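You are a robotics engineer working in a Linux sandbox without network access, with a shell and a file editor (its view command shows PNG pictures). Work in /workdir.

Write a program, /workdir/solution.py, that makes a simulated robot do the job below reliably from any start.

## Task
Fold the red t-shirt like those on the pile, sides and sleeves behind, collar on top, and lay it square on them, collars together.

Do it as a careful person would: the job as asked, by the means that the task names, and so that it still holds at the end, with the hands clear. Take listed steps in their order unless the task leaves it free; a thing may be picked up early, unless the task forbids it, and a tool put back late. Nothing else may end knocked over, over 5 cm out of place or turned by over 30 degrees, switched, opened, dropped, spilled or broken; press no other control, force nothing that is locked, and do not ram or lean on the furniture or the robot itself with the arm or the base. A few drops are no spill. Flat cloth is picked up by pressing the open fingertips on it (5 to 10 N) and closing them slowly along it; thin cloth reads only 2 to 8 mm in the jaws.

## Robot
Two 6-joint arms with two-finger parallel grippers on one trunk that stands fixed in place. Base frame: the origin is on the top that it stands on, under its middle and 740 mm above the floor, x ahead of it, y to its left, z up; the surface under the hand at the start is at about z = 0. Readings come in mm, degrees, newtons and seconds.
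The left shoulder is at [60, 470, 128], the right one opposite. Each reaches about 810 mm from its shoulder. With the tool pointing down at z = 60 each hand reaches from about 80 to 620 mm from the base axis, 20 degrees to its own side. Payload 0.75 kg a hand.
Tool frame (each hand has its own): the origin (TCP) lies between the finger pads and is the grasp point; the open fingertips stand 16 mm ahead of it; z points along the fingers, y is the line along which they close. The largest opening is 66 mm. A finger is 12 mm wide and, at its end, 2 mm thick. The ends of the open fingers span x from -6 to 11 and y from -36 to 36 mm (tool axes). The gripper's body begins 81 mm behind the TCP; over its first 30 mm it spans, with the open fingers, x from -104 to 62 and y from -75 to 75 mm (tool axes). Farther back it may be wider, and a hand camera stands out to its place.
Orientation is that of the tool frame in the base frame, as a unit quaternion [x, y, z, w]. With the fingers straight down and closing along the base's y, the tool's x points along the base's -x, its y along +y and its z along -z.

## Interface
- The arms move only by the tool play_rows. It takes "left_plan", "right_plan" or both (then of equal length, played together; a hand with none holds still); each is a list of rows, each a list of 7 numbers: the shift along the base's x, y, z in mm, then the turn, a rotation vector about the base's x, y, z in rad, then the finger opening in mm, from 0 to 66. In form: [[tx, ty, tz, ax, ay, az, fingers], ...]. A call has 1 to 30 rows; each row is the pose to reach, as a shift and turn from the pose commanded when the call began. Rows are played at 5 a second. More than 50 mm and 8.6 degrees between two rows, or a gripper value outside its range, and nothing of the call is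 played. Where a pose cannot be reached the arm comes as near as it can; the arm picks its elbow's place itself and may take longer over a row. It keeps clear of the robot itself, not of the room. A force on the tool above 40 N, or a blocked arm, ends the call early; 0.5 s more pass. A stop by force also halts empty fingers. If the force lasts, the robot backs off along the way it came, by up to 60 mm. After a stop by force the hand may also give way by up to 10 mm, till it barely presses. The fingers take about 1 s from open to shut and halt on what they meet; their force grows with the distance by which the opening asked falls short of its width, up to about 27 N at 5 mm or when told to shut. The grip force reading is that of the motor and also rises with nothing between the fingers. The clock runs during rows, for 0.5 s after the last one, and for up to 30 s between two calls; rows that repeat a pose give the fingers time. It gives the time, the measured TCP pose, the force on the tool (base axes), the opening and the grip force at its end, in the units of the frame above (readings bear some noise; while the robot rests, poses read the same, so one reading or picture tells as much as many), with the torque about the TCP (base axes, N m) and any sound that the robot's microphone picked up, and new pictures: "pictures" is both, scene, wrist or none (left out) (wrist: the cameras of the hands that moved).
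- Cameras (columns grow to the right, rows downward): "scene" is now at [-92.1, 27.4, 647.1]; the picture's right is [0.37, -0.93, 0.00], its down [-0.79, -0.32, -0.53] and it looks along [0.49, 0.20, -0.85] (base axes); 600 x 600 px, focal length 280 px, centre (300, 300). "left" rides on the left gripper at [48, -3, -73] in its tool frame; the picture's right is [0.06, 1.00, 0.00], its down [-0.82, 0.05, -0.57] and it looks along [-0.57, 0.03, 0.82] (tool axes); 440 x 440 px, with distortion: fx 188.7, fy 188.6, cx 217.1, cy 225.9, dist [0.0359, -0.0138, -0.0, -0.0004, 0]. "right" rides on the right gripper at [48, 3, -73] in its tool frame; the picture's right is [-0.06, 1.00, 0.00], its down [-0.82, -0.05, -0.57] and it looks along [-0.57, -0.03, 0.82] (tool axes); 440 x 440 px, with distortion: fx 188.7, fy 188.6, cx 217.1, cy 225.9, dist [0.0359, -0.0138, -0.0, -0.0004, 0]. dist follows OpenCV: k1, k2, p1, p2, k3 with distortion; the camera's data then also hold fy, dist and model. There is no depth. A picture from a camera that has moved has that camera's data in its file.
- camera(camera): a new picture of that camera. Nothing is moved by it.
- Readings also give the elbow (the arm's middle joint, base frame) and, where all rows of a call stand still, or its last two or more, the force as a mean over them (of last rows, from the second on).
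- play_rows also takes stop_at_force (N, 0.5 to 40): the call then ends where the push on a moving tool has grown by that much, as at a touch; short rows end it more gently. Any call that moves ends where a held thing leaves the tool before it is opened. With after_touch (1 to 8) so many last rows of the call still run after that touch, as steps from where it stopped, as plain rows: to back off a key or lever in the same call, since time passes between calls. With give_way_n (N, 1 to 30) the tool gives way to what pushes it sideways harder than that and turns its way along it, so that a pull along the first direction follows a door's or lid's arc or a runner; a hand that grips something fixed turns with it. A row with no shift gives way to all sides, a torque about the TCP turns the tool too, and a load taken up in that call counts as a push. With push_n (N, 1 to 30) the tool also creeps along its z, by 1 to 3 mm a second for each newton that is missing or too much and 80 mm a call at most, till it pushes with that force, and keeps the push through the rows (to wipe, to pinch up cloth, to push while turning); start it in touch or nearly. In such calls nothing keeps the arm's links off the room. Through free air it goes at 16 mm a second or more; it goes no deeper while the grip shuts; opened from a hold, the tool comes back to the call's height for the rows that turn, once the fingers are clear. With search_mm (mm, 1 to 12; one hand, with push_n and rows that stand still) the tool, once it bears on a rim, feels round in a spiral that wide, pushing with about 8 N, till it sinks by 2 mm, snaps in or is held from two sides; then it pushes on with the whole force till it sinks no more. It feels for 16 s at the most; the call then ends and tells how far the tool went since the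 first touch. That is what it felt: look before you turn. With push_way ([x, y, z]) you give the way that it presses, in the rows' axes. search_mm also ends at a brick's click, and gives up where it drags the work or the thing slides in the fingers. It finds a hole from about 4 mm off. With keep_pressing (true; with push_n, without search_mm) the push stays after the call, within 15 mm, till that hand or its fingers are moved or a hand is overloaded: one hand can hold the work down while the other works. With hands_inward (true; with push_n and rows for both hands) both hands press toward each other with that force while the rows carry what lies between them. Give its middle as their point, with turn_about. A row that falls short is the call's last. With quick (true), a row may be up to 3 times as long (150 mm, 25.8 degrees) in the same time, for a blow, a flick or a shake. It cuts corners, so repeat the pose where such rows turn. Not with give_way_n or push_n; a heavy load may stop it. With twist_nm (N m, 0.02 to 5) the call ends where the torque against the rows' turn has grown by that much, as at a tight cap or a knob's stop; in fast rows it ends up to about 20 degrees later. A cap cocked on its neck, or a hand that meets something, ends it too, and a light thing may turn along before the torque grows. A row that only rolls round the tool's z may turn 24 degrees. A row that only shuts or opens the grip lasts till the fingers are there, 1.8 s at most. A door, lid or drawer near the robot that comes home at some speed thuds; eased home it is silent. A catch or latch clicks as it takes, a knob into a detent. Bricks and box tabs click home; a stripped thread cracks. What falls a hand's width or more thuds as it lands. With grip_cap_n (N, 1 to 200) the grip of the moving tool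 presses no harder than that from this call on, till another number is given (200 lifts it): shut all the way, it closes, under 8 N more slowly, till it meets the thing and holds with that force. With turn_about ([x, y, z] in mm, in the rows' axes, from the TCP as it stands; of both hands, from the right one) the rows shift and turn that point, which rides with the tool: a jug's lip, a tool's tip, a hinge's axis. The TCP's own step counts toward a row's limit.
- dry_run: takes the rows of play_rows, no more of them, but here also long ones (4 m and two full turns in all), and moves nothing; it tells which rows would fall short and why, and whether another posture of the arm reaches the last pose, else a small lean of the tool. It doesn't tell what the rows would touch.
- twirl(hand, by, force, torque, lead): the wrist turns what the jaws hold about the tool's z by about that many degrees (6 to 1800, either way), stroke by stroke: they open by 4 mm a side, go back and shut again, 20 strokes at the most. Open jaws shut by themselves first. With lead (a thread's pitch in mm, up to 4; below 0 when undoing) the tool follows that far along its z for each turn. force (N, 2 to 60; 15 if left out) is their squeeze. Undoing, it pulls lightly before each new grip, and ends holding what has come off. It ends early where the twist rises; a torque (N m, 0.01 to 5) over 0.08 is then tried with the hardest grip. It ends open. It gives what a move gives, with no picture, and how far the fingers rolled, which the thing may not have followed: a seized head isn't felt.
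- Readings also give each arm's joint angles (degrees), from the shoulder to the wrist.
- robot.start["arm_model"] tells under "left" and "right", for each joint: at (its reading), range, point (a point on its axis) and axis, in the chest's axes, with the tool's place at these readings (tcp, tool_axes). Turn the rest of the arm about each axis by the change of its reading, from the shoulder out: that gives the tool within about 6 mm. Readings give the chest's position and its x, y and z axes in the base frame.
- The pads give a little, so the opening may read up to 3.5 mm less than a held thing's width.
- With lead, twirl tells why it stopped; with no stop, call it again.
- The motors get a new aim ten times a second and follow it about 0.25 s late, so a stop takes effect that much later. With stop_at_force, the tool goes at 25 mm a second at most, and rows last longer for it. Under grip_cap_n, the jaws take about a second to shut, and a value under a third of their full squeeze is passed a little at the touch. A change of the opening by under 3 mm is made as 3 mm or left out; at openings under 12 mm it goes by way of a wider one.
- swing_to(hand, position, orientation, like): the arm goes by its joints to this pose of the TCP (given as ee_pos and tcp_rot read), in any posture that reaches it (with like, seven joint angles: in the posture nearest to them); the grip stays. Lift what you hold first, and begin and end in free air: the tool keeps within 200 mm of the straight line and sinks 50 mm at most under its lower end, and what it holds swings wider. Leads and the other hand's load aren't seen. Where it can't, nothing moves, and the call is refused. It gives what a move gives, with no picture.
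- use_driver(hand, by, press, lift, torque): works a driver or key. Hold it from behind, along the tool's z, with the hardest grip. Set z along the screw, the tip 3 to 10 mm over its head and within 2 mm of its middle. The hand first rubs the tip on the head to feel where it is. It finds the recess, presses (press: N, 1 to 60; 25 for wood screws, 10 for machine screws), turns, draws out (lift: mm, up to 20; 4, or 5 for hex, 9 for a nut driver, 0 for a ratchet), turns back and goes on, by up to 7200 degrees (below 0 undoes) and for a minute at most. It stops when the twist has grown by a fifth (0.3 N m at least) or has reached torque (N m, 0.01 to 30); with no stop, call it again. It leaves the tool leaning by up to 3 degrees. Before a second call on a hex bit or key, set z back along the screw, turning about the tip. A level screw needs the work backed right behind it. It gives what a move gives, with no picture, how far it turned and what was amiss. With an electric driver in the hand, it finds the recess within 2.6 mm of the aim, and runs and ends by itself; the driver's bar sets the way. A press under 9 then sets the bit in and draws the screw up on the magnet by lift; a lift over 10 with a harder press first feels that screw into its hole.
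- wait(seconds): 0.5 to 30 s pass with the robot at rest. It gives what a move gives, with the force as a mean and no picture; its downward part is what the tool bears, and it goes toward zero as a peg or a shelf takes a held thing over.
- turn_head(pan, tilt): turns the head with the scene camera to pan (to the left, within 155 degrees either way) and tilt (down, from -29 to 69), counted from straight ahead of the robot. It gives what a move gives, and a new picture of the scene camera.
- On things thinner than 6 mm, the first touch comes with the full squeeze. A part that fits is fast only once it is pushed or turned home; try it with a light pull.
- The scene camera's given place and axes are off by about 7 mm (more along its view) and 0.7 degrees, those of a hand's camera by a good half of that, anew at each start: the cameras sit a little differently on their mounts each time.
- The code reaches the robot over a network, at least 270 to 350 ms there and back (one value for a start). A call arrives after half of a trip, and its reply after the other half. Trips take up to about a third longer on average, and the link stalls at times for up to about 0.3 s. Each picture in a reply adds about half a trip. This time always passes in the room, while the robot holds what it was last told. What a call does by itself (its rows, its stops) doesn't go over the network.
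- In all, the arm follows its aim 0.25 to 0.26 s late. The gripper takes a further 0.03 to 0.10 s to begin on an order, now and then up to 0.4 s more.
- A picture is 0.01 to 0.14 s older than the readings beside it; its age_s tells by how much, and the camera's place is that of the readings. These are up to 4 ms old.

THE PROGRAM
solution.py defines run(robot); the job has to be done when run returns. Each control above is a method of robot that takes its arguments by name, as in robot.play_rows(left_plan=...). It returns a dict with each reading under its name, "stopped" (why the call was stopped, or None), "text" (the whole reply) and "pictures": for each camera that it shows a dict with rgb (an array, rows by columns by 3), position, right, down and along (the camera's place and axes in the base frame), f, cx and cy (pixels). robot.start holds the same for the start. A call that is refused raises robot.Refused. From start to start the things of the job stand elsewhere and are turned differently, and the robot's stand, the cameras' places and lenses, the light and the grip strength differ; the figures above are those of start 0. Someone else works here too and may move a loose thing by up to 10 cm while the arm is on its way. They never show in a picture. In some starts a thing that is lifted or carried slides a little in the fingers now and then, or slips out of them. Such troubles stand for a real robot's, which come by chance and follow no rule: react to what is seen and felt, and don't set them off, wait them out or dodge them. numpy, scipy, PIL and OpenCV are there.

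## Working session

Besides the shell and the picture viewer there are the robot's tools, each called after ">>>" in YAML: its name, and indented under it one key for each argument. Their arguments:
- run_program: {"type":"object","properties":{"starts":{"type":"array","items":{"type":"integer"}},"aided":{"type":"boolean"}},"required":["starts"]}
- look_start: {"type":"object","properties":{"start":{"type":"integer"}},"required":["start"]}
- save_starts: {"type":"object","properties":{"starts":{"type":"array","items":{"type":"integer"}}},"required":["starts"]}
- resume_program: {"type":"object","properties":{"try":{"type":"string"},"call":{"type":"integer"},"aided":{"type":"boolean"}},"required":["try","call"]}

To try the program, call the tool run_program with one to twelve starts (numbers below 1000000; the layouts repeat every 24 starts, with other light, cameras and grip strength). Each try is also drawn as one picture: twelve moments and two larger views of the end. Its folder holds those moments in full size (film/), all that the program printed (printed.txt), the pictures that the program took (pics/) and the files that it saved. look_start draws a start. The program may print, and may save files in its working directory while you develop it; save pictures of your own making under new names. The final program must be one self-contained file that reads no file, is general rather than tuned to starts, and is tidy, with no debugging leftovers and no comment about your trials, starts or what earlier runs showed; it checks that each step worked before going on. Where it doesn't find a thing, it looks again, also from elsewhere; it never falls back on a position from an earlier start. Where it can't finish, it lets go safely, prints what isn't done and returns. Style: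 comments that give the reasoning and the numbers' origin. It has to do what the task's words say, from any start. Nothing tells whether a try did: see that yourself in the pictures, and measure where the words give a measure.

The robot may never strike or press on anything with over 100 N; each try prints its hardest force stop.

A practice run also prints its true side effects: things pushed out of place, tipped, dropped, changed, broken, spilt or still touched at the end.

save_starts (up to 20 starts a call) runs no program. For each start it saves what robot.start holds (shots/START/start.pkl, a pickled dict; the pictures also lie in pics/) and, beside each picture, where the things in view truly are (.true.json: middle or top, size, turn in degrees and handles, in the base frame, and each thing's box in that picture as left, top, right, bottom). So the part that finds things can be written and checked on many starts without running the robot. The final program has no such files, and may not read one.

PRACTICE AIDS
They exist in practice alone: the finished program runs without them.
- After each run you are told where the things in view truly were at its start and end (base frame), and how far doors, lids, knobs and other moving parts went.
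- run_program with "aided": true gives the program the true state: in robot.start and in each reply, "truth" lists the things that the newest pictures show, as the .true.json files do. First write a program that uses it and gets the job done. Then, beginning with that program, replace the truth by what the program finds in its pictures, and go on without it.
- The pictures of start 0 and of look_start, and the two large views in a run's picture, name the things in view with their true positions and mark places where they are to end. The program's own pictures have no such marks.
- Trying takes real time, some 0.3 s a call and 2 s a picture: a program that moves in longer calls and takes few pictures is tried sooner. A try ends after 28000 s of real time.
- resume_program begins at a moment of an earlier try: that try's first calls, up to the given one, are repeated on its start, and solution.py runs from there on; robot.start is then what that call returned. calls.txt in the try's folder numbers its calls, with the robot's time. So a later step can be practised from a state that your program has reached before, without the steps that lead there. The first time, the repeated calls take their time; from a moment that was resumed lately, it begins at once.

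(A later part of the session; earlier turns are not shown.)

```bash
cd /workdir; cat src/e_skills.py
```

```text
# ---------------------------------------------------------------- seeing and taking hold

HEAD = dict(pan=15, tilt=55)   # shows the table from the left arm's foot to the pile
OTHER_HEAD_POSES = (15, 55), (-20, 62), (50, 58), (10, 69)
PARKED = {LEFT: (250, 590, 210), RIGHT: (230, -430, 210)}   # out of the head camera's way
TRAVEL_HEIGHT = 125   # over the heap, the pile and the bowl
HOVER = 40            # near enough to aim, far enough to see round the fingers
PRESS = 6             # N
USUAL_BEARING = {LEFT: -45, RIGHT: 65}   # from the arms' feet to the middle of the table


class Grip:
    """A place to pinch. The jaws close along `closing`, give or take `slack` degrees.
    `line` is the way in the cloth that will run from the right hand to the left, along
    `heading`. The cloth lies `thick` on a `floor`. `width` is how much of its edge is used
    to find the place again. A new try goes farther `inward`. Of the two yaws that close
    the same way, one `facing` the given heading is preferred."""

    def __init__(self, spot, closing, line, inward, slack=20, gap=40, floor=0, thick=6, width=45, heading=90,
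                 both_plies=False, facing=None):
        self.spot, self.closing, self.slack, self.gap = np.array(spot, float), closing, slack, gap
        self.inward, self.floor, self.thick, self.width, self.both_plies = way(inward), floor, thick, width, both_plies
        self.facing = np.zeros(2) if facing is None else way(facing)
        self.turn = wrap(heading - line)
        self.line = heading - self.turn

    @classmethod
    def on(cls, corner, hand, floor=0):
        inward = azimuth(corner.inward)
        inset = 45 if floor else 18   # on the pile, no fingertip may go down beside the shirt
        return cls(corner.point + inset * corner.inward, inward, inward + 90 + 90 * SIDE[hand], inward,
                   slack=48, gap=48, floor=floor, thick=16 if floor else 6, width=35)


class Worker:
    """Looks, pinches and lets go. Places are as the head camera sees them."""

    def __init__(self, robot):
        self.robot, self.arms = robot, Arms(robot)
        self.table = None
        self.sightings, self.failed_starts = [], 0
        self.twist = {}   # each hand's yaw less the heading of the line between the holds

    @property
    def pile(self):
        return self.arms.room.pile

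    def picture(self, name='scene'):
        pictures = self.arms.reply.get('pictures') or {}
        return pictures.get(name) or self.robot.camera(camera=name)['pictures'][name]

    def look(self, height=3.0):
        return View(self.picture(), height, self.table)

    def look_for(self, what, find):
        """What `find` makes of a picture; the head turns elsewhere till it makes something."""
        found = find(self.picture())
        if not found:
            for pan, tilt in OTHER_HEAD_POSES:
                found = found or find(self.robot.turn_head(pan=pan, tilt=tilt)['pictures']['scene'])
            self.arms.reply = self.robot.turn_head(**HEAD)
        if not found:
            raise Setback(what + ' is nowhere to be seen')
        return found

    def survey(self):
        self.arms.reply = self.robot.turn_head(**HEAD)
        self.table = Table(View(self.picture()))
        self.arms.room.wall = self.table.far
        self.stand_back()
        self.arms.room.pile = self.look_for('the pile', lambda camera: find_pile(camera, self.table, 5))
        log('table', self.table.near, self.table.far, 'pile', self.pile.origin.round(), round(self.pile.angle))

    def from_pile(self, spot):
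        return -cv2.pointPolygonTest(self.pile.place(FOLDED).astype(np.float32), tuple(map(float, spot[:2])), True)

    def shift(self, hand, spot):
        """Arm and head camera disagree by up to 25 mm. This is what the hands' cameras have
        shown of that so far, carried over to spot: a share common to both arms, a share of
        each arm, and one that changes over the table."""
        def alike(hand_a, a, hand_b, b):
            return 80 + (hand_a == hand_b) * (50 + 70 * math.exp(-(dist(a, b) / 260) ** 2 / 2))
        if not self.sightings:
            return np.zeros(2)
        among = [[alike(*a[:2], *b[:2]) for b in self.sightings] for a in self.sightings]
        weights = np.linalg.solve(among + 12 * np.eye(len(among)), [alike(hand, spot, *s[:2]) for s in self.sightings])
        return weights @ [s[2] for s in self.sightings]

    def aim(self, hand, spot, z):
        return at(np.asarray(spot)[:2] + self.shift(hand, spot), z)

    def place_of(self, hand):
        tip = self.arms.pose(hand).tip
        return at(tip[:2] - self.shift(hand, tip), tip[2])

    def span(self):
        return float(np.linalg.norm(self.place_of(LEFT) - self.place_of(RIGHT)))

    def pinch_poses(self, hand, grip):
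        """The poses for a grip, each with its drawback, best first. Both fingertips must
        meet the cloth together, so the hand leans about the line of closing and barely along it."""
        if grip.floor == 0 and self.from_pile(grip.spot) < 35:
            return []
        tip = self.aim(hand, grip.spot, grip.floor)
        heading = bearing(hand, tip)
        swings = np.array([[about, along] for about in range(-56, 57, 7) for along in (-12, -6, 0, 6, 12)])
        found = []
        for turn in np.linspace(-grip.slack, grip.slack, 3 + 2 * int(grip.slack / 12)):
            for side in (90, -90):
                yaw = heading + wrap(grip.closing + turn + side - heading)
                rolls = abs(yaw - heading), abs(yaw + grip.turn - USUAL_BEARING[hand])
                if max(rolls) > MAX_ROLL:
                    continue
                leans = swings @ [way(yaw), way(yaw + 90)]
                margins = Pose(hand, tip, yaw).margins(leans, self.arms.room)
                for (about, along), lean, spare, clear in zip(swings, leans, *margins):
                    if spare > 0 and clear > LEAST_ROOM:
                        drawback = (0.6 * abs(turn) + 0.7 * abs(about) + 0.01 * about ** 2 + 0.5 * along ** 2 + 2 * max(0, 30 - clear)
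                                    + 0.05 * rolls[0] + 0.15 * rolls[1] + 0.5 * max(0, rolls[1] - 115)
                                    - 10 * grip.facing @ way(yaw))
                        found.append((drawback, Pose(hand, tip, yaw, lean, grip.gap)))
        return sorted(found, key=lambda pair: pair[0])

    def choose_poses(self, grips):
        """The best poses for the grips in which the hands keep clear of each other."""
        options = [self.pinch_poses(h, grips[h])[:260] if h in grips else [(0, self.arms.pose(h))] for h in HANDS]
        if not all(options):
            return None
        left, right = (np.array([pose.balls() for _, pose in found]) for found in options)
        gaps = norms(left[:, None, :, None] - right[None, :, None]) - HAND_BALLS[:, 3] - HAND_BALLS[:, 3:]
        drawbacks = np.add.outer(*([drawback for drawback, _ in found] for found in options))
        drawbacks[gaps.min((2, 3)) < HANDS_APART] = np.inf
        best = np.unravel_index(np.argmin(drawbacks), drawbacks.shape)
        return {h: found[k][1] for h, found, k in zip(HANDS, options, best) if h in grips} if drawbacks[best] < np.inf else None

    def travel(self, poses, pictures=None):
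        """Up, round the arms' feet and down to the poses."""
        high = max([TRAVEL_HEIGHT] + [p.tip[2] for p in poses.values()])
        up = {h: to(by=[0, 0, max(0, TRAVEL_HEIGHT - self.arms.pose(h).tip[2])]) for h in poses}
        goal = lambda p, z: to(at(p.tip, z), p.yaw, p.lean, p.gap)
        return self.arms.move(Leg(up), Leg({h: goal(p, high) for h, p in poses.items()}, 600, swing=True),
                              Leg({h: goal(p, p.tip[2]) for h, p in poses.items()}, 400), pictures=pictures)

    def approach(self, poses, pictures=None):
        if not self.travel(poses, pictures):
            raise Setback('the way to the cloth was not free')

    def park(self, *hands, pictures=None):
        for _ in range(2):
            if self.travel({h: Pose(h, PARKED[h], bearing(h, PARKED[h]), gap=48) for h in hands}, pictures):
                break

    def stand_back(self):
        """Parks the empty hands, and sees whether the pile is still where it was."""
        self.park(*HANDS, pictures='scene')
        self.arms.room.pile = find_pile(self.picture(), self.table, 2.5) or self.pile

    def pinch(self, view, grips, tries=3):
        """Pinches the cloth of the view with each hand that has a grip, one after the other."""
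        poses = self.choose_poses(grips)
        if not poses:
            log('no poses', {h: (g.spot.round().tolist(), round(g.closing), round(g.turn), round(self.from_pile(g.spot)), sorted({round(p.yaw) for _, p in self.pinch_poses(h, g)})) for h, g in grips.items()})
            raise Setback('the hands cannot reach the cloth')
        hover = {h: p.moved([0, 0, HOVER + grips[h].thick - 6]) for h, p in poses.items()}
        self.approach(hover, 'wrist')
        for hand, grip in grips.items():
            for again in range(tries):
                if again:
                    self.let_go(hand)
                    self.approach({hand: hover[hand]}, 'wrist')
                    grip.spot += 5 * grip.inward
                self.press_and_shut(view, grip, poses[hand], PRESS + 1.5 * again)
                if self.arms.holds(hand) and (not grip.both_plies or self.arms.holds_both_plies(hand)):
                    break
            if not self.arms.holds(hand):
                raise Setback('the fingers shut on nothing')
            self.twist[hand] = poses[hand].yaw - grip.line

    def press_and_shut(self, view, grip, pose, force):
        hand = pose.hand
        close = View(self.picture(hand), grip.floor + grip.thick / 2, self.table)
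        shift = register(view, close, grip.spot, self.shift(hand, grip.spot), grip.width)
        log('pinch', hand, grip.spot.round(), 'closing', round(grip.closing), 'yaw', round(pose.yaw), pose.lean.round(), 'guess', self.shift(hand, grip.spot).round(), 'shift', None if shift is None else shift.round())
        snap_pinch(view, close, grip, pose, shift)
        if shift is None:
            raise Setback('the cloth is not where it was seen')
        self.sightings.append((hand, grip.spot.copy(), shift))
        above = lambda z: Leg({hand: to(at(grip.spot + shift, grip.floor + grip.thick / 2 + z), pose.yaw, pose.lean, grip.gap)})
        # The last millimetres are left to the creep of push_n, so that the tips land softly.
        self.arms.move(above(26), above(17), above(11), Leg(rows=6), Leg({hand: to(gap=0)}), Leg(),
                       push_n=force, push_way=[0, 0, -1])
        state(self, 'pinched', hand)

    def let_go(self, *hands, aside=(0, 0)):
        """A leaning hand opens without its lower finger sinking, and draws back along
        the fingers, so that it does not scoop the cloth up again."""
        gap = 36
        turns = {h: self.arms.pose(h).rotation() for h in hands}
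        self.arms.move(Leg({h: to(by=at(aside, gap / 2 * abs(turn.apply([0, 1, 0])[2])), gap=gap) for h, turn in turns.items()}),
                       Leg({h: to(by=turn.apply([0, 0, -55])) for h, turn in turns.items()}, 160))

    def put_down(self):
        """After a setback: lowers what still hangs to the free middle of the table, and lets go."""
        carriers = [h for h in HANDS if self.arms.holds(h) and self.place_of(h)[2] > 110]
        self.let_go(*(h for h in HANDS if h not in carriers[:1]))
        for hand in carriers[:1]:
            self.park(OTHER[hand])
            self.arms.move(Leg({hand: to([300, 110, 470])}, 250), Leg({hand: to([330, 220, 70])}, 250))
            self.let_go(hand)
        self.stand_back()

    def check_hold(self, *hands):
        if not all(self.arms.holds(h) for h in hands):
            raise Setback('the cloth slipped out')

    def carry(self, *legs, pictures=None):
        """A move with the cloth in both hands."""
        if not self.arms.move(*legs, pictures=pictures):
            raise Setback('the hands were held up')
        self.check_hold(LEFT, RIGHT)

    def both(self, middle, heading, span, z, tilt=0):
        """Goals for the hands as the ends of a line that runs from the right one to the left.
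        The fingers tilt toward the line's right (ahead, if it runs along y), as far as the hands
        then keep off each other."""
        for share in (1, 0.6, 0.2):
            goals = {h: to(self.aim(h, np.asarray(middle)[:2] + SIDE[h] * span / 2 * way(heading), height),
                           heading + self.twist[h], share * tilt * way(heading - 90))
                     for h, height in zip(HANDS, np.broadcast_to(z, 2))}
            row = {h: self.arms.goal_pose(self.arms.pose(h), goals[h]) for h in HANDS}
            if hands_gap(kept_clear(row, self.arms.room)) >= HANDS_APART:
                break
        return goals

    def line(self):
        """The middle and the heading of the line between the hands."""
        left, right = (self.place_of(h)[:2] for h in HANDS)
        return (left + right) / 2, 90 + wrap(azimuth(left - right) - 90)
```

```bash
cd /workdir; cat src/f_spread.py
```

```text
# ---------------------------------------------------------------- spreading the shirt

def best_corners(view):
    """The likeliest true corners of the shirt. A cuff shows as a straight 100 mm between two
    corners; its upper one is the sharper and has the longer edge beside it."""
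    found = corners(view)
    ranked = []
    for before, corner, after in zip(found[-1:] + found[:-1], found, found[1:] + found[:1]):
        score = min(corner.bend, 90) + 0.3 * min(*corner.sides, 60)
        for mate, side in ((before, 0), (after, 1)):
            span = dist(corner.point, mate.point)
            if 84 < span < 112 and corner.sides[side] > 0.85 * span and min(corner.bend, mate.bend) > 50:
                score += 60 + 0.2 * min(corner.sides[1 - side], 50)
        ranked.append((score, corner))
    return [corner for _, corner in sorted(ranked, key=lambda pair: -pair[0])]


def find_top(view, sides):
    """The best fit of the collar and one shoulder with its sleeve: its error, side and frame."""
    fits = []
    for side in sides:
        matcher = Matcher(view.cloth, view.known, (SHIRT_TOP * [1, side])[::side])
        frame = matcher.search()
        if frame:
            fits.append((matcher.cost(frame), side, frame))
    error, side, frame = min(fits, key=lambda fit: fit[0], default=(Matcher.FAR, 0, None))
    if frame: log('top', frame.origin.round(), round(frame.angle), side, round(error, 1)); snap('top', view, frame.place(SHIRT_TOP * [1, side]))
    return error, side, frame


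def find_hem(view):
    """The frame of the hem if it lies open on the near side, else None."""
    matcher = Matcher(view.cloth, view.known, SHIRT_HEM)
    frame = matcher.search(max_angle=35)
    if frame: log('hem', frame.origin.round(), round(frame.angle), round(matcher.cost(frame), 1)); snap('hem', view, frame.place(SHIRT_HEM))
    # A wavy hem fits within 4.3 mm; other edges do that only when they lie at a slant.
    return frame if frame and matcher.cost(frame) + abs(frame.angle) / 25 < 4.5 else None


def shows_print(view, frame):
    """Whether half of the sun on the chest (3000 mm^2 and more) shows where it belongs."""
    return (view.yellow & (norms(GRID - frame.place(PRINT)) < 60)).sum() * CELL ** 2 > 1500


def sleeve_tip(frame, side):
    return Corner(frame.place(SLEEVE_TIP * [1, side]), np.array([0.23, -0.97 * side]) @ frame.axes)


def far_tips(view, held):
    """How far the shirt trails from where it is held, and the corners at that end, best first.
    Of a cuff's two corners, the sleeve's tip tends to lie farther from the robot."""
    edge = outline(view.cloth)
    if not len(edge):
        raise Setback('the shirt is out of sight')
    end = edge[np.argmax(norms(edge - held))]
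    curled = Corner(end, unit(held - end))   # a tip that has curled up shows no corner
    tips = [c for c in corners(view) if dist(c.point, held) > dist(end, held) - 80] + [curled]
    tips.sort(key=lambda c: 25 * (c is curled) - dist(c.point, held) - 0.25 * c.point[0])
    log('tips', round(dist(end, held)), [round(dist(c.point, held)) for c in tips]); snap('trail', view, dots=[tips[0].point])
    return dist(end, held), tips


def beside_left_foot(x):
    """How far left the left hand can work at this x: 195 mm from its arm's foot."""
    return SHOULDER[LEFT][1] - math.sqrt(max(0, 195 ** 2 - (x - SHOULDER[LEFT][0]) ** 2))


# The first side is held at the ends of its crease, a little outside it, as the fold rolls in.
HEM_HOLD, SHOULDER_HOLD = np.array([LENGTH - 18, -HEM_CREASE - 2]), np.array([50, -SHOULDER_CREASE - 6])
SURE_FIT = 2.9     # mean error of an outline; crumpled cloth fits no better than 3.2 mm
SLEEVE_SPAN = 435  # the holds on the sleeves' tips are 458 mm apart, less what the pinches gather
FULL_TRAIL = 380   # sleeve to sleeve is 494 mm, of which 400 and more show behind the hand


class Spreader(Worker):
    def take_first(self, view, hand, found, tries=2, floor=0):
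        """Pinches the first of these corners that the hand can reach, and gives that corner."""
        for corner in found:
            grips = {hand: Grip.on(corner, hand, floor)}
            if self.choose_poses(grips):
                self.pinch(view, grips, tries)
                return corner
        raise Setback('no corner of the shirt is within reach')

    def take_any_corner(self):
        """Gives the left hand a corner. The shirt will come out chest down if that is the sleeve
        that a wearer's right arm goes through; tells whether it is known to be the other one."""
        def with_corners(camera):
            view = View(camera, table=self.table)
            return view if corners(view) else None
        view, floor = self.look_for('the red shirt', with_corners), 0
        if self.from_pile(GRID[view.cloth].mean(0)) < 0:
            view, floor = View(view.camera, PILE_HEIGHT + 15, self.table), PILE_HEIGHT
        found, wrong_sleeve = best_corners(view), None
        error, side, top = find_top(view, (1, -1))
        if error < SURE_FIT:
            found.insert(0, sleeve_tip(top, side))
            wrong_sleeve = found[0] if (side == 1) == shows_print(view, top) else None
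        # After a pinch that failed, the next corner gets its turn.
        first = self.failed_starts % max(1, len(found))
        self.failed_starts += 1
        snap('corner', view, dots=[found[first].point], box=(620, -150, 540, -380))
        taken = self.take_first(view, LEFT, found[first:] + found[:first], 1, floor)
        self.failed_starts = 0
        return taken is wrong_sleeve

    def trail(self):
        """Hangs the shirt from the left hand, so that it untangles, and trails it out over the table."""
        pile = self.pile.place(FOLDED).max(0)
        x, y = max(310, min(self.table.far - 200, pile[0] + 60)), max(-20, pile[1] + 30)
        yaw = wrap(self.twist[LEFT] + 90, 180) - 55
        for tries_left in (1, 0):
            # Near its foot the arm reads its own speeding up as a force, so the swing starts gently.
            done = self.arms.move(Leg({LEFT: to(by=[0, 0, max(0, 135 - self.place_of(LEFT)[2])])}, 250),
                                  Leg({LEFT: to([260, 220, 440], yaw + 30)}, 280, ease=True, swing=True),
                                  Leg({LEFT: to([x, y, 560], yaw)}, 300), Leg(rows=2),
                                  Leg({LEFT: to([x, y + 25, 460])}, 200),
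                                  Leg({LEFT: to([(2 * x + 275) / 3, y + 170, 420], yaw + 20)}, 300),
                                  Leg({LEFT: to([(x + 550) / 3, 380, 250])}, 300),
                                  Leg({LEFT: to([275, 480, 130])}, 250), pictures='scene')
            state(self, 'trailed', LEFT)
            self.check_hold(LEFT)
            if done:
                break
            if not tries_left:
                raise Setback('the hand was held up')
        self.twist[LEFT] = -90

    def take_two_tips(self, change_over):
        """Whatever the shirt hangs by, a sleeve or a corner of the hem hangs lowest. The left hand
        changes over to that till the shirt trails at full length; then the right takes the tip."""
        for tries_left in (3, 2, 1, 0):
            self.trail()
            view, held = self.look(), self.place_of(LEFT)[:2]
            length, tips = far_tips(view, held)
            if not tries_left or not change_over and length > FULL_TRAIL:
                return self.take_first(view, RIGHT, tips)
            self.let_go(LEFT)
            self.stand_back()
            view = self.look()
            self.take_first(view, LEFT, far_tips(view, held)[1])
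            change_over = False

    def hang(self, middle, span, heading=90, height=400):
        """Lifts the line between the hands and brings it there."""
        here, first = self.line()
        slack = min(span, self.span()) - 10
        self.carry(Leg(self.both(here, first, slack, [max(self.place_of(h)[2] + 40, 150) for h in HANDS]), 200),
                   Leg(self.both((2 * here + middle) / 3, (2 * first + heading) / 3, slack, 330), 280, taut=True),
                   Leg(self.both(middle, heading, span, height), 220, taut=True), Leg(rows=2))

    def lay_away(self, span):
        """Lays the hanging shirt down away from the robot, so that its lowest part lies near."""
        y = np.clip(self.pile.place(FOLDED)[:, 1].max() + 215, 135, 200)
        near = 190 + max(0, y - 160)
        far = min(near + 275, self.table.far - 65)
        self.hang(np.array([near, y]), span)
        self.carry(Leg(self.both([near, y], 90, span, 345), 150), Leg(self.both([far - 25, y], 90, span, 120), 250),
                   Leg(self.both([far, y], 90, span, 80), 150), pictures='scene')
        state(self, 'away %.0f' % span, LEFT, RIGHT)

    def lay_toward(self, span):
        """Lays it down toward the robot. The right hand stays well above the pile."""
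        far = min(self.table.far - 60, 530)
        near = np.clip(self.table.far - 390, 130, 210)
        y = beside_left_foot(near) - span / 2
        self.hang(np.array([far - 30, y]), span)
        self.carry(Leg(self.both([far, y], 90, span, 350), 150), Leg(self.both([near + 30, y], 90, span, [80, 115]), 250),
                   Leg(self.both([near, y], 90, span, [40, 85]), 150), pictures='scene')
        state(self, 'toward %.0f' % span, LEFT, RIGHT)

    def free_sleeve(self, view):
        """The tip of a sleeve that has hung down between the hands, or None, and whether that is
        sure. It lies nearest the robot. A cuff is 100 mm wide; the hem's corners have longer sides."""
        error, side, top = find_top(view, (1, -1))
        if error < SURE_FIT:
            return sleeve_tip(top, side), True
        free = [c for c in corners(view) if min(dist(c.point, self.place_of(h)) for h in HANDS) > 120]
        lowest = min(free, key=lambda c: c.point[0], default=None)
        log('cuff', lowest and (lowest.point.round(), lowest.sides))
        return lowest if lowest and min(lowest.sides) < 118 else None, False

    def open_hem(self):
        """Lays the shirt out till it has hung by both sleeves; then its hem lies open. Else the
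        nearer hand changes over to the free sleeve. Gives no hem if the shirt is tangled."""
        span = self.span() + 35
        for tries_left in (3, 2, 1, 0):
            self.lay_away(min(span, SLEEVE_SPAN))
            view = self.look()
            hem = find_hem(view)
            if hem:
                return view, hem
            tip, sure = self.free_sleeve(view)
            if not (tip and tries_left):
                break
            hand = min(HANDS, key=lambda h: dist(self.place_of(h), tip.point))
            if not self.pinch_poses(hand, Grip.on(tip, hand)):
                break
            self.let_go(hand)
            self.take_first(view, hand, [tip])
            span = SLEEVE_SPAN if sure else self.span() + 45
        return view, None

    def open_top(self):
        """Held by a sleeve and the hem's other end, the shirt lays its free shoulder out flat.
        A twisted sleeve keeps the collar folded, so the left wrist tries other turns."""
        twist = self.twist[LEFT]
        for span, turn in ((SLEEVE_SPAN - 10, 0), (SLEEVE_SPAN, 120), (SLEEVE_SPAN, -120)):
            self.twist[LEFT] = twist + turn
            self.lay_toward(span)
            view = self.look()
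            error, _, top = find_top(view, [1])
            if error < SURE_FIT or error < 4.5 and shows_print(view, top):
                return view, top
        raise Setback('the collar did not come to lie open')

    def take_crease(self, view, hand, spot, axis, skew=0):
        """Moves the hand's hold to an end of the crease; axis runs from hem to collar."""
        self.let_go(hand)
        inward = axis + 180 * (hand == LEFT)
        self.pinch(view, {hand: Grip(spot, axis + 90 + skew, axis, inward, width=65, both_plies=True)})

    def spread(self):
        """From any heap to a hold by both ends of one side's crease, pinched from the chest's side."""
        change_over, tangles = self.take_any_corner(), 0
        for _ in range(5):
            self.take_two_tips(change_over)
            view, hem = self.open_hem()
            # A tangle falls out when the shirt hangs from one hand; if not, then from another corner.
            tangles += not hem
            change_over = not hem and tangles % 2 == 0
            if not hem:
                log('TANGLED')
                self.let_go(RIGHT)
                self.park(RIGHT)
                continue
            self.take_crease(view, RIGHT, hem.place([LENGTH - HEM_HOLD[0], HEM_HOLD[1]]), hem.angle)
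            view, top = self.open_top()
            if shows_print(view, top):
                # The jaws follow the shoulder's slope, so that both tips are well on the cloth.
                return self.take_crease(view, LEFT, top.place(SHOULDER_HOLD * MIRROR), top.angle + 180, skew=-12)
            # With the other sleeve in the left hand it will come out the other way up.
            log('WRONG WAY UP')
            self.let_go(LEFT, RIGHT)
            self.stand_back()
            self.take_first(self.look(), LEFT, [sleeve_tip(top, 1)])
        raise Setback('the shirt did not open')
```

```bash
cd /workdir; cat src/g_fold.py
```

```text
# ---------------------------------------------------------------- folding

MARKS = np.array([70, 150, 230, 310, 390])   # where the width is measured, down from the neck
CREASES = np.interp(MARKS, [28, LENGTH], [SHOULDER_CREASE, HEM_CREASE])
BITE = 30   # how much of the hem, or of the half fold, is taken in the jaws


class Folder(Spreader):
    def see(self, shape, guess, height, max_error, what):
        """Finds a shape at or near its expected frame; someone may have moved the shirt."""
        view = self.look(height)
        if not view.cloth.any():
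            raise Setback('the shirt is out of sight')
        view.cloth = blobs(view.cloth)[0]
        matcher = Matcher(view.cloth, view.known, shape)
        moved = GRID[view.cloth].mean(0) - GRID[paint(guess.place(shape))].mean(0)
        guesses = [guess] + [Frame(guess.origin + moved, guess.angle + turn) for turn in (-12, 0, 12)]
        frame = min((matcher.polish(matcher.polish(f)) for f in guesses), key=matcher.cost)
        log('see', what, frame.origin.round(), round(frame.angle), 'from', guess.origin.round(), round(guess.angle), round(matcher.cost(frame), 1), extent(view.cloth, frame, 1, MARKS).T.tolist(), extent(view.cloth, frame, 0, [-60, 0, 60]).T.tolist())
        snap(what.replace(' ', '_'), view, frame.place(shape), box=(600, -60, 540, -200))
        state(self, 'seen')
        if matcher.cost(frame) > max_error:
            raise Setback(what + ' did not come out right')
        return view, frame

    def best_place(self, shape, hold, angles, wish, usable=lambda frame: True):
        """The frame in which a shape keeps clear of pile, pole, wall and the left arm's foot,
        with room for the left hand at its hold; wish gives the further cost of places."""
        from_pile = -depth_inside(paint(self.pile.place(FOLDED)))
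        shape = resample(shape, 30)
        holds = square_grid(240, 8) + [200, 260]
        short = lambda need, have: np.maximum(0, need - have.reshape(len(holds), -1).min(1))
        best = []
        for angle in angles:
            turned = Frame([0, 0], angle)
            place = lambda p: holds[:, None] + turned.place(np.reshape(p, (-1, 2)) - hold)
            points = place(shape)
            cost = (4 * short(45, sample(from_pile, points)) + 3 * short(80, norms(points))
                    + 3 * short(130, norms(points - SHOULDER[LEFT][:2])) + 4 * short(200, norms(holds - SHOULDER[LEFT][:2]))
                    + 2 * short(55, self.table.far - points[..., 0]) + 0.15 * short(110, self.table.far - points[..., 0])
                    + 4 * short(30, points[..., 0] - self.table.near) + wish(place, angle))
            best.append((cost.min(), Frame(holds[np.argmin(cost)] - turned.place(hold), angle)))
        frames = [frame for _, frame in sorted(best, key=lambda pair: pair[0])]
        return next(filter(usable, frames), frames[0])

    def lay_first_side(self):
        """Held by the ends of its crease, the first side hangs folded; drawn down toward the
        robot, the shirt comes to lie on its chest with that side on top."""
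        span = dist(HEM_HOLD, SHOULDER_HOLD) + 18   # the soft arms need so much more to draw it taut
        frame = self.best_place(ONE_SIDE_IN, SHOULDER_HOLD, range(-112, -79, 4), lambda place, angle: (
            0.15 * norms(place([220, 0])[:, 0] - [280, 180]) + 0.3 * abs(angle + 92)))
        holds, outward = frame.place([SHOULDER_HOLD, HEM_HOLD]), frame.axes[1]
        # How high each hand is when the sleeve, or the hem's corner, meets the table.
        landing = np.array([SLEEVE_TIP[1] - SHOULDER_HOLD[1] - 22, HEM_CORNER[1] - HEM_HOLD[1]])

        def line(z):
            # The hands go back faster than they sink, which draws the cloth flat; a near wall cuts that short.
            ends = holds + (15 + V('draw', 1.12) * (min(z, landing[0]) - 12)) * outward
            ends[:, 0] = np.minimum(ends[:, 0], self.table.far - 42 - 0.5 * np.maximum(0, landing - z))
            return ends.mean(0), azimuth(ends[0] - ends[1])
        leg = lambda z, tilt, speed: Leg(self.both(*line(z), span, z, tilt), speed, taut=True)
        middle, heading = line(landing[0])
        self.hang(middle - 20 * outward, span, heading, landing[0] + 75)
        state(self, 'hung %.0f' % self.span(), LEFT, RIGHT)
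        self.carry(leg(landing[0] + 45, 0, 80), leg(landing[0], 0, 120), leg(landing[1], 8, 200), leg(150, 18, 220), leg(70, 30, 220))
        self.carry(leg(22, 30, 120), leg(12, 30, 60))
        state(self, 'laid %.0f' % self.span(), LEFT, RIGHT)
        self.let_go(LEFT, RIGHT)
        return frame

    def see_first_side(self, guess):
        view, frame = self.see(OPEN_SIDE, guess, 3, 5.8, 'the first side')
        # The hem ends up underneath, so it may be narrower than planned.
        too_narrow = extent(view.cloth, frame, 1, MARKS)[:, 0] + CREASES
        if not (too_narrow.min() > -20 and too_narrow[:3].max() < 20 and too_narrow.max() < 27):
            raise Setback('the first side is folded askew')
        return view, frame

    def fold_second_side(self, view, frame):
        """Turns the far side over by its sleeve and its hem."""
        holds = {RIGHT: [419, 139], LEFT: [118, 226]}
        self.pinch(view, {h: Grip(frame.place(p), frame.angle + 90, 90, frame.angle - 90, slack=50) for h, p in holds.items()})
        outward = frame.axes[1]
        # The pinches draw the shirt 13 mm their way, and the sleeve's bend rolls in further.
        creases = {LEFT: SHOULDER_CREASE + V('sleeve_more', 19), RIGHT: HEM_CREASE + V('hem_more', 2)}
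        legs = []
        for part in (0.15, 0.35, 0.5, 0.65, 0.85, 1):
            goals = {}
            for hand, (down, out) in holds.items():
                pose = self.arms.pose(hand)
                gathered = 6 + 14 * abs(way(pose.yaw + 90) @ outward)
                arm = out - creases[hand] - gathered
                across = creases[hand] + arm * math.cos(math.pi * part) + gathered * (1 - part) ** 2
                z = 0.8 * arm * math.sin(math.pi * part) + (18 if hand == RIGHT else 28) * min(1, 2 * part)
                goals[hand] = to(self.aim(hand, frame.place([down, across]), z), lean=(1 - part) * pose.lean + part * 35 * outward)
            legs.append(Leg(goals, 160))
        self.carry(*legs[:-1])
        self.carry(legs[-1])
        state(self, 'flap', LEFT, RIGHT)
        self.let_go(LEFT, RIGHT)
        return Frame(frame.origin + 13 * outward, frame.angle)

    def see_strip(self, guess):
        view, frame = self.see(STRIP, guess, 8, 5.5, 'the second side')
        too_wide = np.diff(extent(view.cloth, frame, 1, MARKS))[:, 0] - 2 * CREASES
        if not (too_wide[:3].max() < 26 and too_wide.max() < 36 and too_wide[:3].min() > -22):
            raise Setback('the sides are not folded to the width of the pile')
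        return view, frame

    def end_grips(self, frame, down, sides, inset, **how):
        """Grips near both corners of the far end, with the inner fingertips at `down`."""
        return {hand: Grip(frame.place([down + how['gap'] / 2, side - SIDE[hand] * inset]), frame.angle, frame.angle + 90,
                           frame.angle + 180, slack=12, width=55, **how)
                for hand, side in zip(HANDS, sides[::-1])}

    def hem_grips(self, frame, down, sides):
        # On a slanting strip the fold ends near the pole. There the right wrist cannot make
        # room, so the left hand must have its wide side away from it.
        heading = frame.angle + 90
        return self.end_grips(frame, down, sides, 17, gap=40, thick=12, heading=heading, facing=heading if heading < 72 else None)

    def hem_in_reach(self, frame, spare):
        return all(self.choose_poses(self.hem_grips(Frame(frame.origin + off, frame.angle), LENGTH - BITE, [-HEM_CREASE, HEM_CREASE]))
                   for off in ([spare, 0], [0, spare], [0, -spare]))

    def turn_strip(self, view, frame):
        """Both hands reach both ends of the strip only if it points ahead. Two fingertips press
        on it and slide it round, the hem away from the robot, drawing it a little taut."""
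        spots = {LEFT: np.array(V('spot', [95, 15])), RIGHT: np.array([350, -35])}
        reach = lambda place, points: norms(place(points) - SHOULDER[RIGHT][:2]).max(1)
        goal = self.best_place(STRIP, [44, 57], range(-36, 1, 4), lambda place, angle: (
            0.5 * np.maximum(600, reach(place, [[44, -57], [427, -57]])) + 0.3 * abs(angle)
            + 2 * np.maximum(0, place([[427, -57], [427, 57]])[..., 0].max(1) - self.table.far + 104)
            + 0.3 * np.maximum(0, 70 - place([0, 0])[:, 0, 0])), lambda frame: self.hem_in_reach(frame, 10))
        frames = [frame]
        for part in (1 / 3, 2 / 3):
            middle = (1 - part) * frame.place([220, 0]) + part * goal.place([220, 0])
            frames.append(self.best_place(STRIP, spots[LEFT], [frame.angle + part * (goal.angle - frame.angle)],
                                          lambda place, angle: 0.5 * norms(place([220, 0])[:, 0] - middle)))
        frames.append(goal)
        goals = lambda k, z: {h: to(self.aim(h, frames[k].place(spots[h] - [SIDE[h] * 2.5 * k, 0]), z[h]),
                                    frames[k].angle + 90 * (h == RIGHT), gap=0) for h in HANDS}
        self.approach({h: self.arms.goal_pose(self.arms.pose(h), g) for h, g in goals(0, {LEFT: 50, RIGHT: 40}).items()})
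        press = dict(push_n=5, push_way=[0, 0, -1])
        for hand in HANDS:
            self.arms.move(Leg({hand: goals(0, {LEFT: 28, RIGHT: 20})[hand]}, 50), Leg(rows=7), **press)
        z = {h: self.place_of(h)[2] for h in HANDS}
        self.arms.move(*(Leg(goals(k, z), 110, taut=True) for k in (1, 2, 3)), **press)
        state(self, 'slid', LEFT, RIGHT)
        self.arms.move(Leg({h: to(by=[0, 0, 60]) for h in HANDS}, 150))
        return goal

    def far_end(self, view, frame):
        """How far down the inner fingertips go to pinch the far end, and where its sides are."""
        sides = extent(view.cloth, frame, 1, [extent(view.cloth, frame, 0, [0])[0, 1] - 45])[0]
        return extent(view.cloth, frame, 0, sides + [21, -21])[:, 1].mean() - BITE, sides

    def fold_in_half(self, view, frame):
        """Lays the hem on the shoulders, which makes the shirt as long as those on the pile."""
        heading = frame.angle + 90
        down, sides = self.far_end(view, frame)
        self.pinch(view, self.hem_grips(frame, down, sides))
        span, across, last = self.span() + 4, sides.mean(), V('hem_at', 44) + BITE

        def leg(part, z, tilt, speed=180):
            return Leg(self.both(frame.place([down + part * (last - down), across * (1 - part)]), heading, span, z, tilt), speed)
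        self.carry(leg(0.04, 50, 0, 120), leg(0.2, 125, 4), leg(0.45, 165, 14), leg(0.7, 145, 24), leg(0.88, 90, 30))
        self.carry(leg(0.97, 48, 33, 120), leg(1, 26, 33, 60))
        state(self, 'halved', LEFT, RIGHT)
        log('leans', [(round(self.arms.pose(h).yaw), self.arms.pose(h).lean.round().tolist()) for h in HANDS], round(hands_gap({h: self.arms.pose(h) for h in HANDS})))
        self.let_go(LEFT, RIGHT)
        return Frame(frame.place([10, 0]), frame.angle)

    def see_package(self, guess):
        return self.see(FOLDED, guess, 15, 7, 'the half fold')

    def put_on_pile(self, view, frame):
        """Lifted by its fold and laid down toward the robot, the shirt turns over."""
        final = wrap(self.pile.angle + 180) + 90
        ends = extent(view.cloth, frame, 0, [-53, 53]).mean(0)
        middle = extent(view.cloth, frame, 1, [60, 110, 160]).mean()
        down, sides = self.far_end(view, frame)
        self.pinch(view, self.end_grips(frame, down, sides, 21, gap=44, thick=24, heading=final))
        span, across, hang = self.span() + 4, sides.mean(), down - ends[0]
        # The collar lands a little too far and is drawn flat, till the middles match.
        last = down - ends.mean() + FOLDED_LENGTH / 2 + V('further', 8)
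        first = last - hang - V('drag', 6)
        here = lambda back, z: self.both(frame.place([down - back, across]), frame.angle + 90, span, z)
        over = lambda part, z, tilt=0: self.both(self.pile.place([first + part * (last - first), middle - across]), final,
                                                 span, PILE_HEIGHT + z, tilt)
        self.carry(Leg(here(15, 70), 120), Leg(here(90, hang + 20), 160), Leg(here(90, hang + 105), 160),
                   Leg(over(0, hang + 65), 150, taut=True, ease=True), Leg(over(0, hang + 35), 60), pictures='scene')
        state(self, 'lifted', LEFT, RIGHT)
        snap_raw('lifted', self.picture())
        tilt = V('final_lean', 35)
        self.carry(Leg(over(0, hang + 5), 60), Leg(over(0.3, 0.82 * hang, 0.3 * tilt), 110),
                   Leg(over(0.62, 0.56 * hang, 0.7 * tilt), 130), Leg(over(0.85, 0.34 * hang, tilt), 130))
        self.carry(Leg(over(0.96, 38, tilt), 100), Leg(over(1, V('final_z', 18), tilt), 60))
        state(self, 'placed %.0f %.0f' % (hang, last), LEFT, RIGHT)
        log('leans', [self.arms.pose(h).lean.round() for h in HANDS], round(hands_gap({h: self.arms.pose(h) for h in HANDS})))
        # The hands draw back as they open, or the front fingers would push a wrinkle into the chest.
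        self.let_go(LEFT, RIGHT, aside=V('back', 0) * self.pile.axes[0])

    def check_on_pile(self):
        """Measures the shirt against the pile as it was seen before, with the task's tolerances."""
        state(self, 'end'); log_truth(self)
        view, frame = self.see(FOLDED, self.pile, PILE_HEIGHT + 21, 9, 'the shirt on the pile')
        sides = extent(view.cloth, frame, 1, np.arange(45, 195, 8))
        ends = extent(view.cloth, frame, 0, np.arange(-64, 65, 8))
        # The collar dips between the neck's corners; these mark the top edge.
        box = np.array([[np.percentile(ends[:, 0], 15), np.median(ends[:, 1])], np.median(sides, axis=0)])
        wanted = np.array([[0, FOLDED_LENGTH], [-FOLDED_WIDTH / 2, FOLDED_WIDTH / 2]])
        box_corners = lambda spans: np.array(list(itertools.product(*spans)))
        off = self.pile.local(frame.place(box_corners(box))) - box_corners(wanted)
        points = frame.local(outline(view.cloth))
        proud = np.r_[box[:, 0] - points.min(0), points.max(0) - box[:, 1]]
        log('final size', np.diff(box - wanted).ravel().round(), 'turn', round(wrap(frame.angle - self.pile.angle)), 'off', off.round().T.tolist(), 'proud', proud.round())
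        snap('final', view, self.pile.place(FOLDED), around=self.pile.place([108, 0]))
        snap_wrist(self)
        if not (np.abs(off).max() < 25 and np.abs(np.diff(box - wanted)).max() < 25):
            raise Setback('the shirt does not lie square on the pile')
        # The pile may have been moved meanwhile. Its side alone shows as a band of up to 15 mm.
        if (morph(view.blue, cv2.MORPH_OPEN, 15 + 25) & morph(view.cloth, cv2.MORPH_DILATE, 30)).any():
            raise Setback('the shirt does not cover the pile')
        if proud.max() > 15:
            raise Setback('something sticks out of the folded shirt')
        if not shows_print(view, frame):
            raise Setback('the chest is not on top')
        # The sun lies straight below the collar.
        aside = frame.local(GRID[view.yellow & view.cloth].mean(0))[1] - box[1].mean()
        log('sun aside', round(aside))
        if abs(aside) > 25:
            raise Setback('the collar is not in the middle')

    def step(self, see, act, frame):
        """Looks whether the last step worked, and does the next; again if it spoilt nothing."""
        for tries_left in (2, 1, 0):
            view, frame = see(frame)
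            try:
                frame = act(view, frame)
                self.stand_back()
                return frame
            except Setback as why:
                log('SETBACK in step', why)
                if not tries_left:
                    raise
                self.put_down()

    def fold(self):
        self.spread()
        frame = self.lay_first_side()
        self.stand_back()
        frame = self.step(self.see_first_side, self.fold_second_side, frame)
        for _ in range(2):
            frame = self.step(self.see_strip, self.turn_strip, frame)
            if self.hem_in_reach(self.see_strip(frame)[1], 0):
                break
        frame = self.step(self.see_strip, self.fold_in_half, frame)
        self.step(self.see_package, self.put_on_pile, frame)
        self.check_on_pile()
```

```bash
cd /workdir; cat src/y_debug.py src/z_exp.py; cat tools/build.sh tools/story.sh tools/snaps.py
```

```text
import json, time
LOG, T0, JOB, KEY, VARIANT, SNAPS = [], time.time(), None, 0, {}, [0]
def log(*a):
    line = ' '.join(str(x) for x in a)
    if JOB: line = '%5.1f #%d ' % (JOB.arms.reply['time_s'], JOB.calls) + line
    LOG.append(line)
    if JOB:
        with open('log.txt', 'a') as f: f.write(line + '\n')
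def V(name, default):
    return VARIANT.get(name, default)
def state(job, tag, *hands):
    r = job.arms.reply
    t = [t for t in r.get('truth') or [] if t['name'].startswith('red')]
    log(tag, 'real %.0f' % (time.time() - T0), *['%s %s F%s w%s/%s' % (h[0], job.place_of(h).round(), np.round(r[h + '_force']), r[h + '_grip_width'], r[h + '_finger_force']) for h in hands],
        *([np.array(t[0]['own_corners']).astype(int).tolist(), t[0]['neck'], t[0]['top_z']] if t and tag.split()[0] not in ('pinched',) else []))
    t = [t for t in r.get('truth') or [] if t['name'].startswith('folded blue')]
    if t:
        now = np.r_[t[0]['centre'][:2], t[0]['yaw']]
        if PILES and np.abs(now - PILES[-1]).max() > 1.5: log('PILE MOVED', now - PILES[-1], 'at', tag)
        PILES.append(now)
PILES = []
def log_truth(job):
    for t in job.arms.reply.get('truth') or []:
        if t['name'].startswith(('red', 'folded')): log('TRUTH', json.dumps(t))
def _save(tag, im):
    SNAPS[0] += 1
    if JOB: cv2.imwrite('snap_%03d_%s.jpg' % (SNAPS[0], tag), np.ascontiguousarray(im[:, :, ::-1]), [cv2.IMWRITE_JPEG_QUALITY, 92])
def _draw(view, poly=None, dots=()):
    im = np.clip(view.rgb ** 0.8 * 200, 0, 255).astype(np.uint8); im[~view.seen] = 0
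    if poly is not None:
        for p in resample(poly, 10): cv2.circle(im, tuple(int(v) for v in to_cell(p).round()), 0, (0, 255, 0), 1)
    for p in dots: cv2.circle(im, tuple(int(v) for v in to_cell(p).round()), 2, (0, 255, 255), -1)
    return im
def _crop(im, x1, x0, y1, y0):
    a, b = to_cell([x1, y1]).astype(int), to_cell([x0, y0]).astype(int)
    return im[max(a[1], 0):b[1], max(a[0], 0):b[0]]
def snap(tag, view, poly=None, dots=(), box=(620, 20, 540, -200), around=None):
    if around is not None: box = (around[0] + 160, around[0] - 160, around[1] + 160, around[1] - 160)
    _save(tag, _crop(_draw(view, poly, dots), *box))
def snap_wrist(job):
    _save('wrist', job.robot.camera(camera='right')['pictures']['right']['rgb'])
def snap_raw(tag, camera):
    _save('raw' + tag, camera['rgb'][90:480, 110:520])
def snap_pinch(view, close, grip, pose, shift):
    ends = lambda c: [c + s * grip.gap / 2 * way(pose.yaw + 90) for s in (-1, 1)]
    cut = lambda im, c: cv2.getRectSubPix(im, (110, 110), tuple(float(v) for v in to_cell(c)))
    c = grip.spot + (0 if shift is None else shift)
    _save('pinch' + pose.hand[0], np.vstack([cut(_draw(view, dots=ends(grip.spot)), grip.spot), cut(_draw(close, dots=ends(c)), c)]))
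class Counted:
    def __init__(s, robot, job): s.robot, s.job, s.start, s.Refused = robot, job, robot.start, robot.Refused
    def __getattr__(s, name):
        def call(**kw):
            if s.job.arms.reply['time_s'] > globals().get('HARD_STOP', 1e9): raise TimeoutError
            r = getattr(s.robot, name)(**kw); s.job.calls += 1
            with open('texts.txt', 'a') as f: f.write('--- %d %s\n%s\n' % (s.job.calls, name, '\n'.join(l for l in r['text'].split('\n') if not l.startswith(('left_', 'right_', 'chest', 'head', 'time_s')))[:600]))
            return r
        return call
def setup(job):
    global JOB, KEY
    JOB = job; job.calls = 0
    job.robot = job.arms.robot = Counted(job.robot, job)
    t = [t for t in job.robot.start.get('truth') or [] if t['name'].startswith('red')]
    if t:
        n = min(range(24), key=lambda n: dist(HEAPS[n], t[0]['centre']))
        KEY = ORDER.index(n) if n in ORDER else n
        log('layout', n, 'key', KEY)
ORDER = [0, 4, 5, 7, 9, 10, 11, 14, 17, 18, 20, 23]
HEAPS = [[222, 184], [90, 149], [51, 211], [169, 197], [93, 211], [141, 243], [129, 221], [105, 160], [74, 167], [22, 209], [144, 50], [174, 90], [120, 107], [56, 166], [110, 143], [112, 170], [15, 179], [243, 183], [92, 149], [81, 205], [12, 156], [101, 155], [152, 136], [85, 159]]


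MAX_ATTEMPTS, HARD_STOP = 5, 400


def run(robot):
    job = Folder(robot)
    setup(job)
    job.survey()
    done = 0
    try:
        for attempt in range(MAX_ATTEMPTS):
            key = KEY + attempt
            VARIANT.update(spot=[[95, 15], [42, 0]][key % 2], back=[0, 14][key // 2 % 2], drag=[6, 14][key // 4 % 2])
            VARIANT.update(globals().get('FORCE', {}))
            log('ATTEMPT', attempt, VARIANT)
            try:
                job.fold()
                log('DONE'); print('done', job.arms.reply['time_s'], attempt, end='; ')
                done += 1
                if done == 2: return
            except Setback as why:
                log('SETBACK', why)
                print(why, round(job.arms.reply['time_s']), end='; ')
                job.put_down()
    except TimeoutError:
        print('time')
#!/bin/bash
cd /workdir; cat src/[a-y]_*.py src/${1:-z_exp.py} > solution.py; python3 -m py_compile solution.py && echo built
#!/bin/bash
for d in $(ls -d /workdir/runs/$1_start* | sort -t t -k4 -n); do echo "== ${d##*start}: $(grep -E 'ATTEMPT|tips|SETBACK| hem | top |WRONG|TANGLED|cuff|final size|stopped|no poses|REFUSED' $d/log.txt | sed -E 's/^ *([0-9]+)[0-9.]* #[0-9]+ ATTEMPT ([0-9]).*/\n  @\1 A\2/; s/^ *[0-9.]+ #[0-9]+ //; s/\[[^]]*\. [^]]*\] -?[0-9]+ //; s/final size.*/FINAL/; s/(tips [0-9]+).*/\1/; s/cuff \(array\([^)]*\), /cuff /; s/(stopped).*(left the tool|limit at [0-9]+ N).*/STOP \2/' | tr '\n' ';' | sed 's/;;/\n/g' | cut -c1-700)"; done
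# usage: snaps.py run tag[,nth] ... : tiles the debug snapshots; one row per start unless -c is given
import argparse,re
exec(open('/workdir/tools/lib2.py').read())
ap=argparse.ArgumentParser(); ap.add_argument('run',type=int); ap.add_argument('tags',nargs='+'); ap.add_argument('-s',default=''); ap.add_argument('-c',type=int,default=0)
ap.add_argument('-k',type=float,default=1); ap.add_argument('-o',default='out/a.png'); ap.add_argument('-p',action='store_true')
a=ap.parse_args(); ims=[]
for d in runs(a.run):
    if a.s and str(num(d)) not in a.s.split(','): continue
    for tag in a.tags:
        t,_,n=tag.partition(','); fs=sorted(f for f in glob.glob(d+'/snap_*.jpg') if re.fullmatch(t,os.path.basename(f)[9:-4]))
        if n: fs=fs[int(n):][:1]
        for f in fs: ims.append(label(cv2.imread(f)[:,:,::-1].copy(),f'{num(d)} {os.path.basename(f)[5:-4].lstrip("0")}',0.42))
        if not fs and a.p: ims.append(np.zeros((10,10,3),np.uint8))
tile(ims,a.c or 4,a.o,a.k)
```

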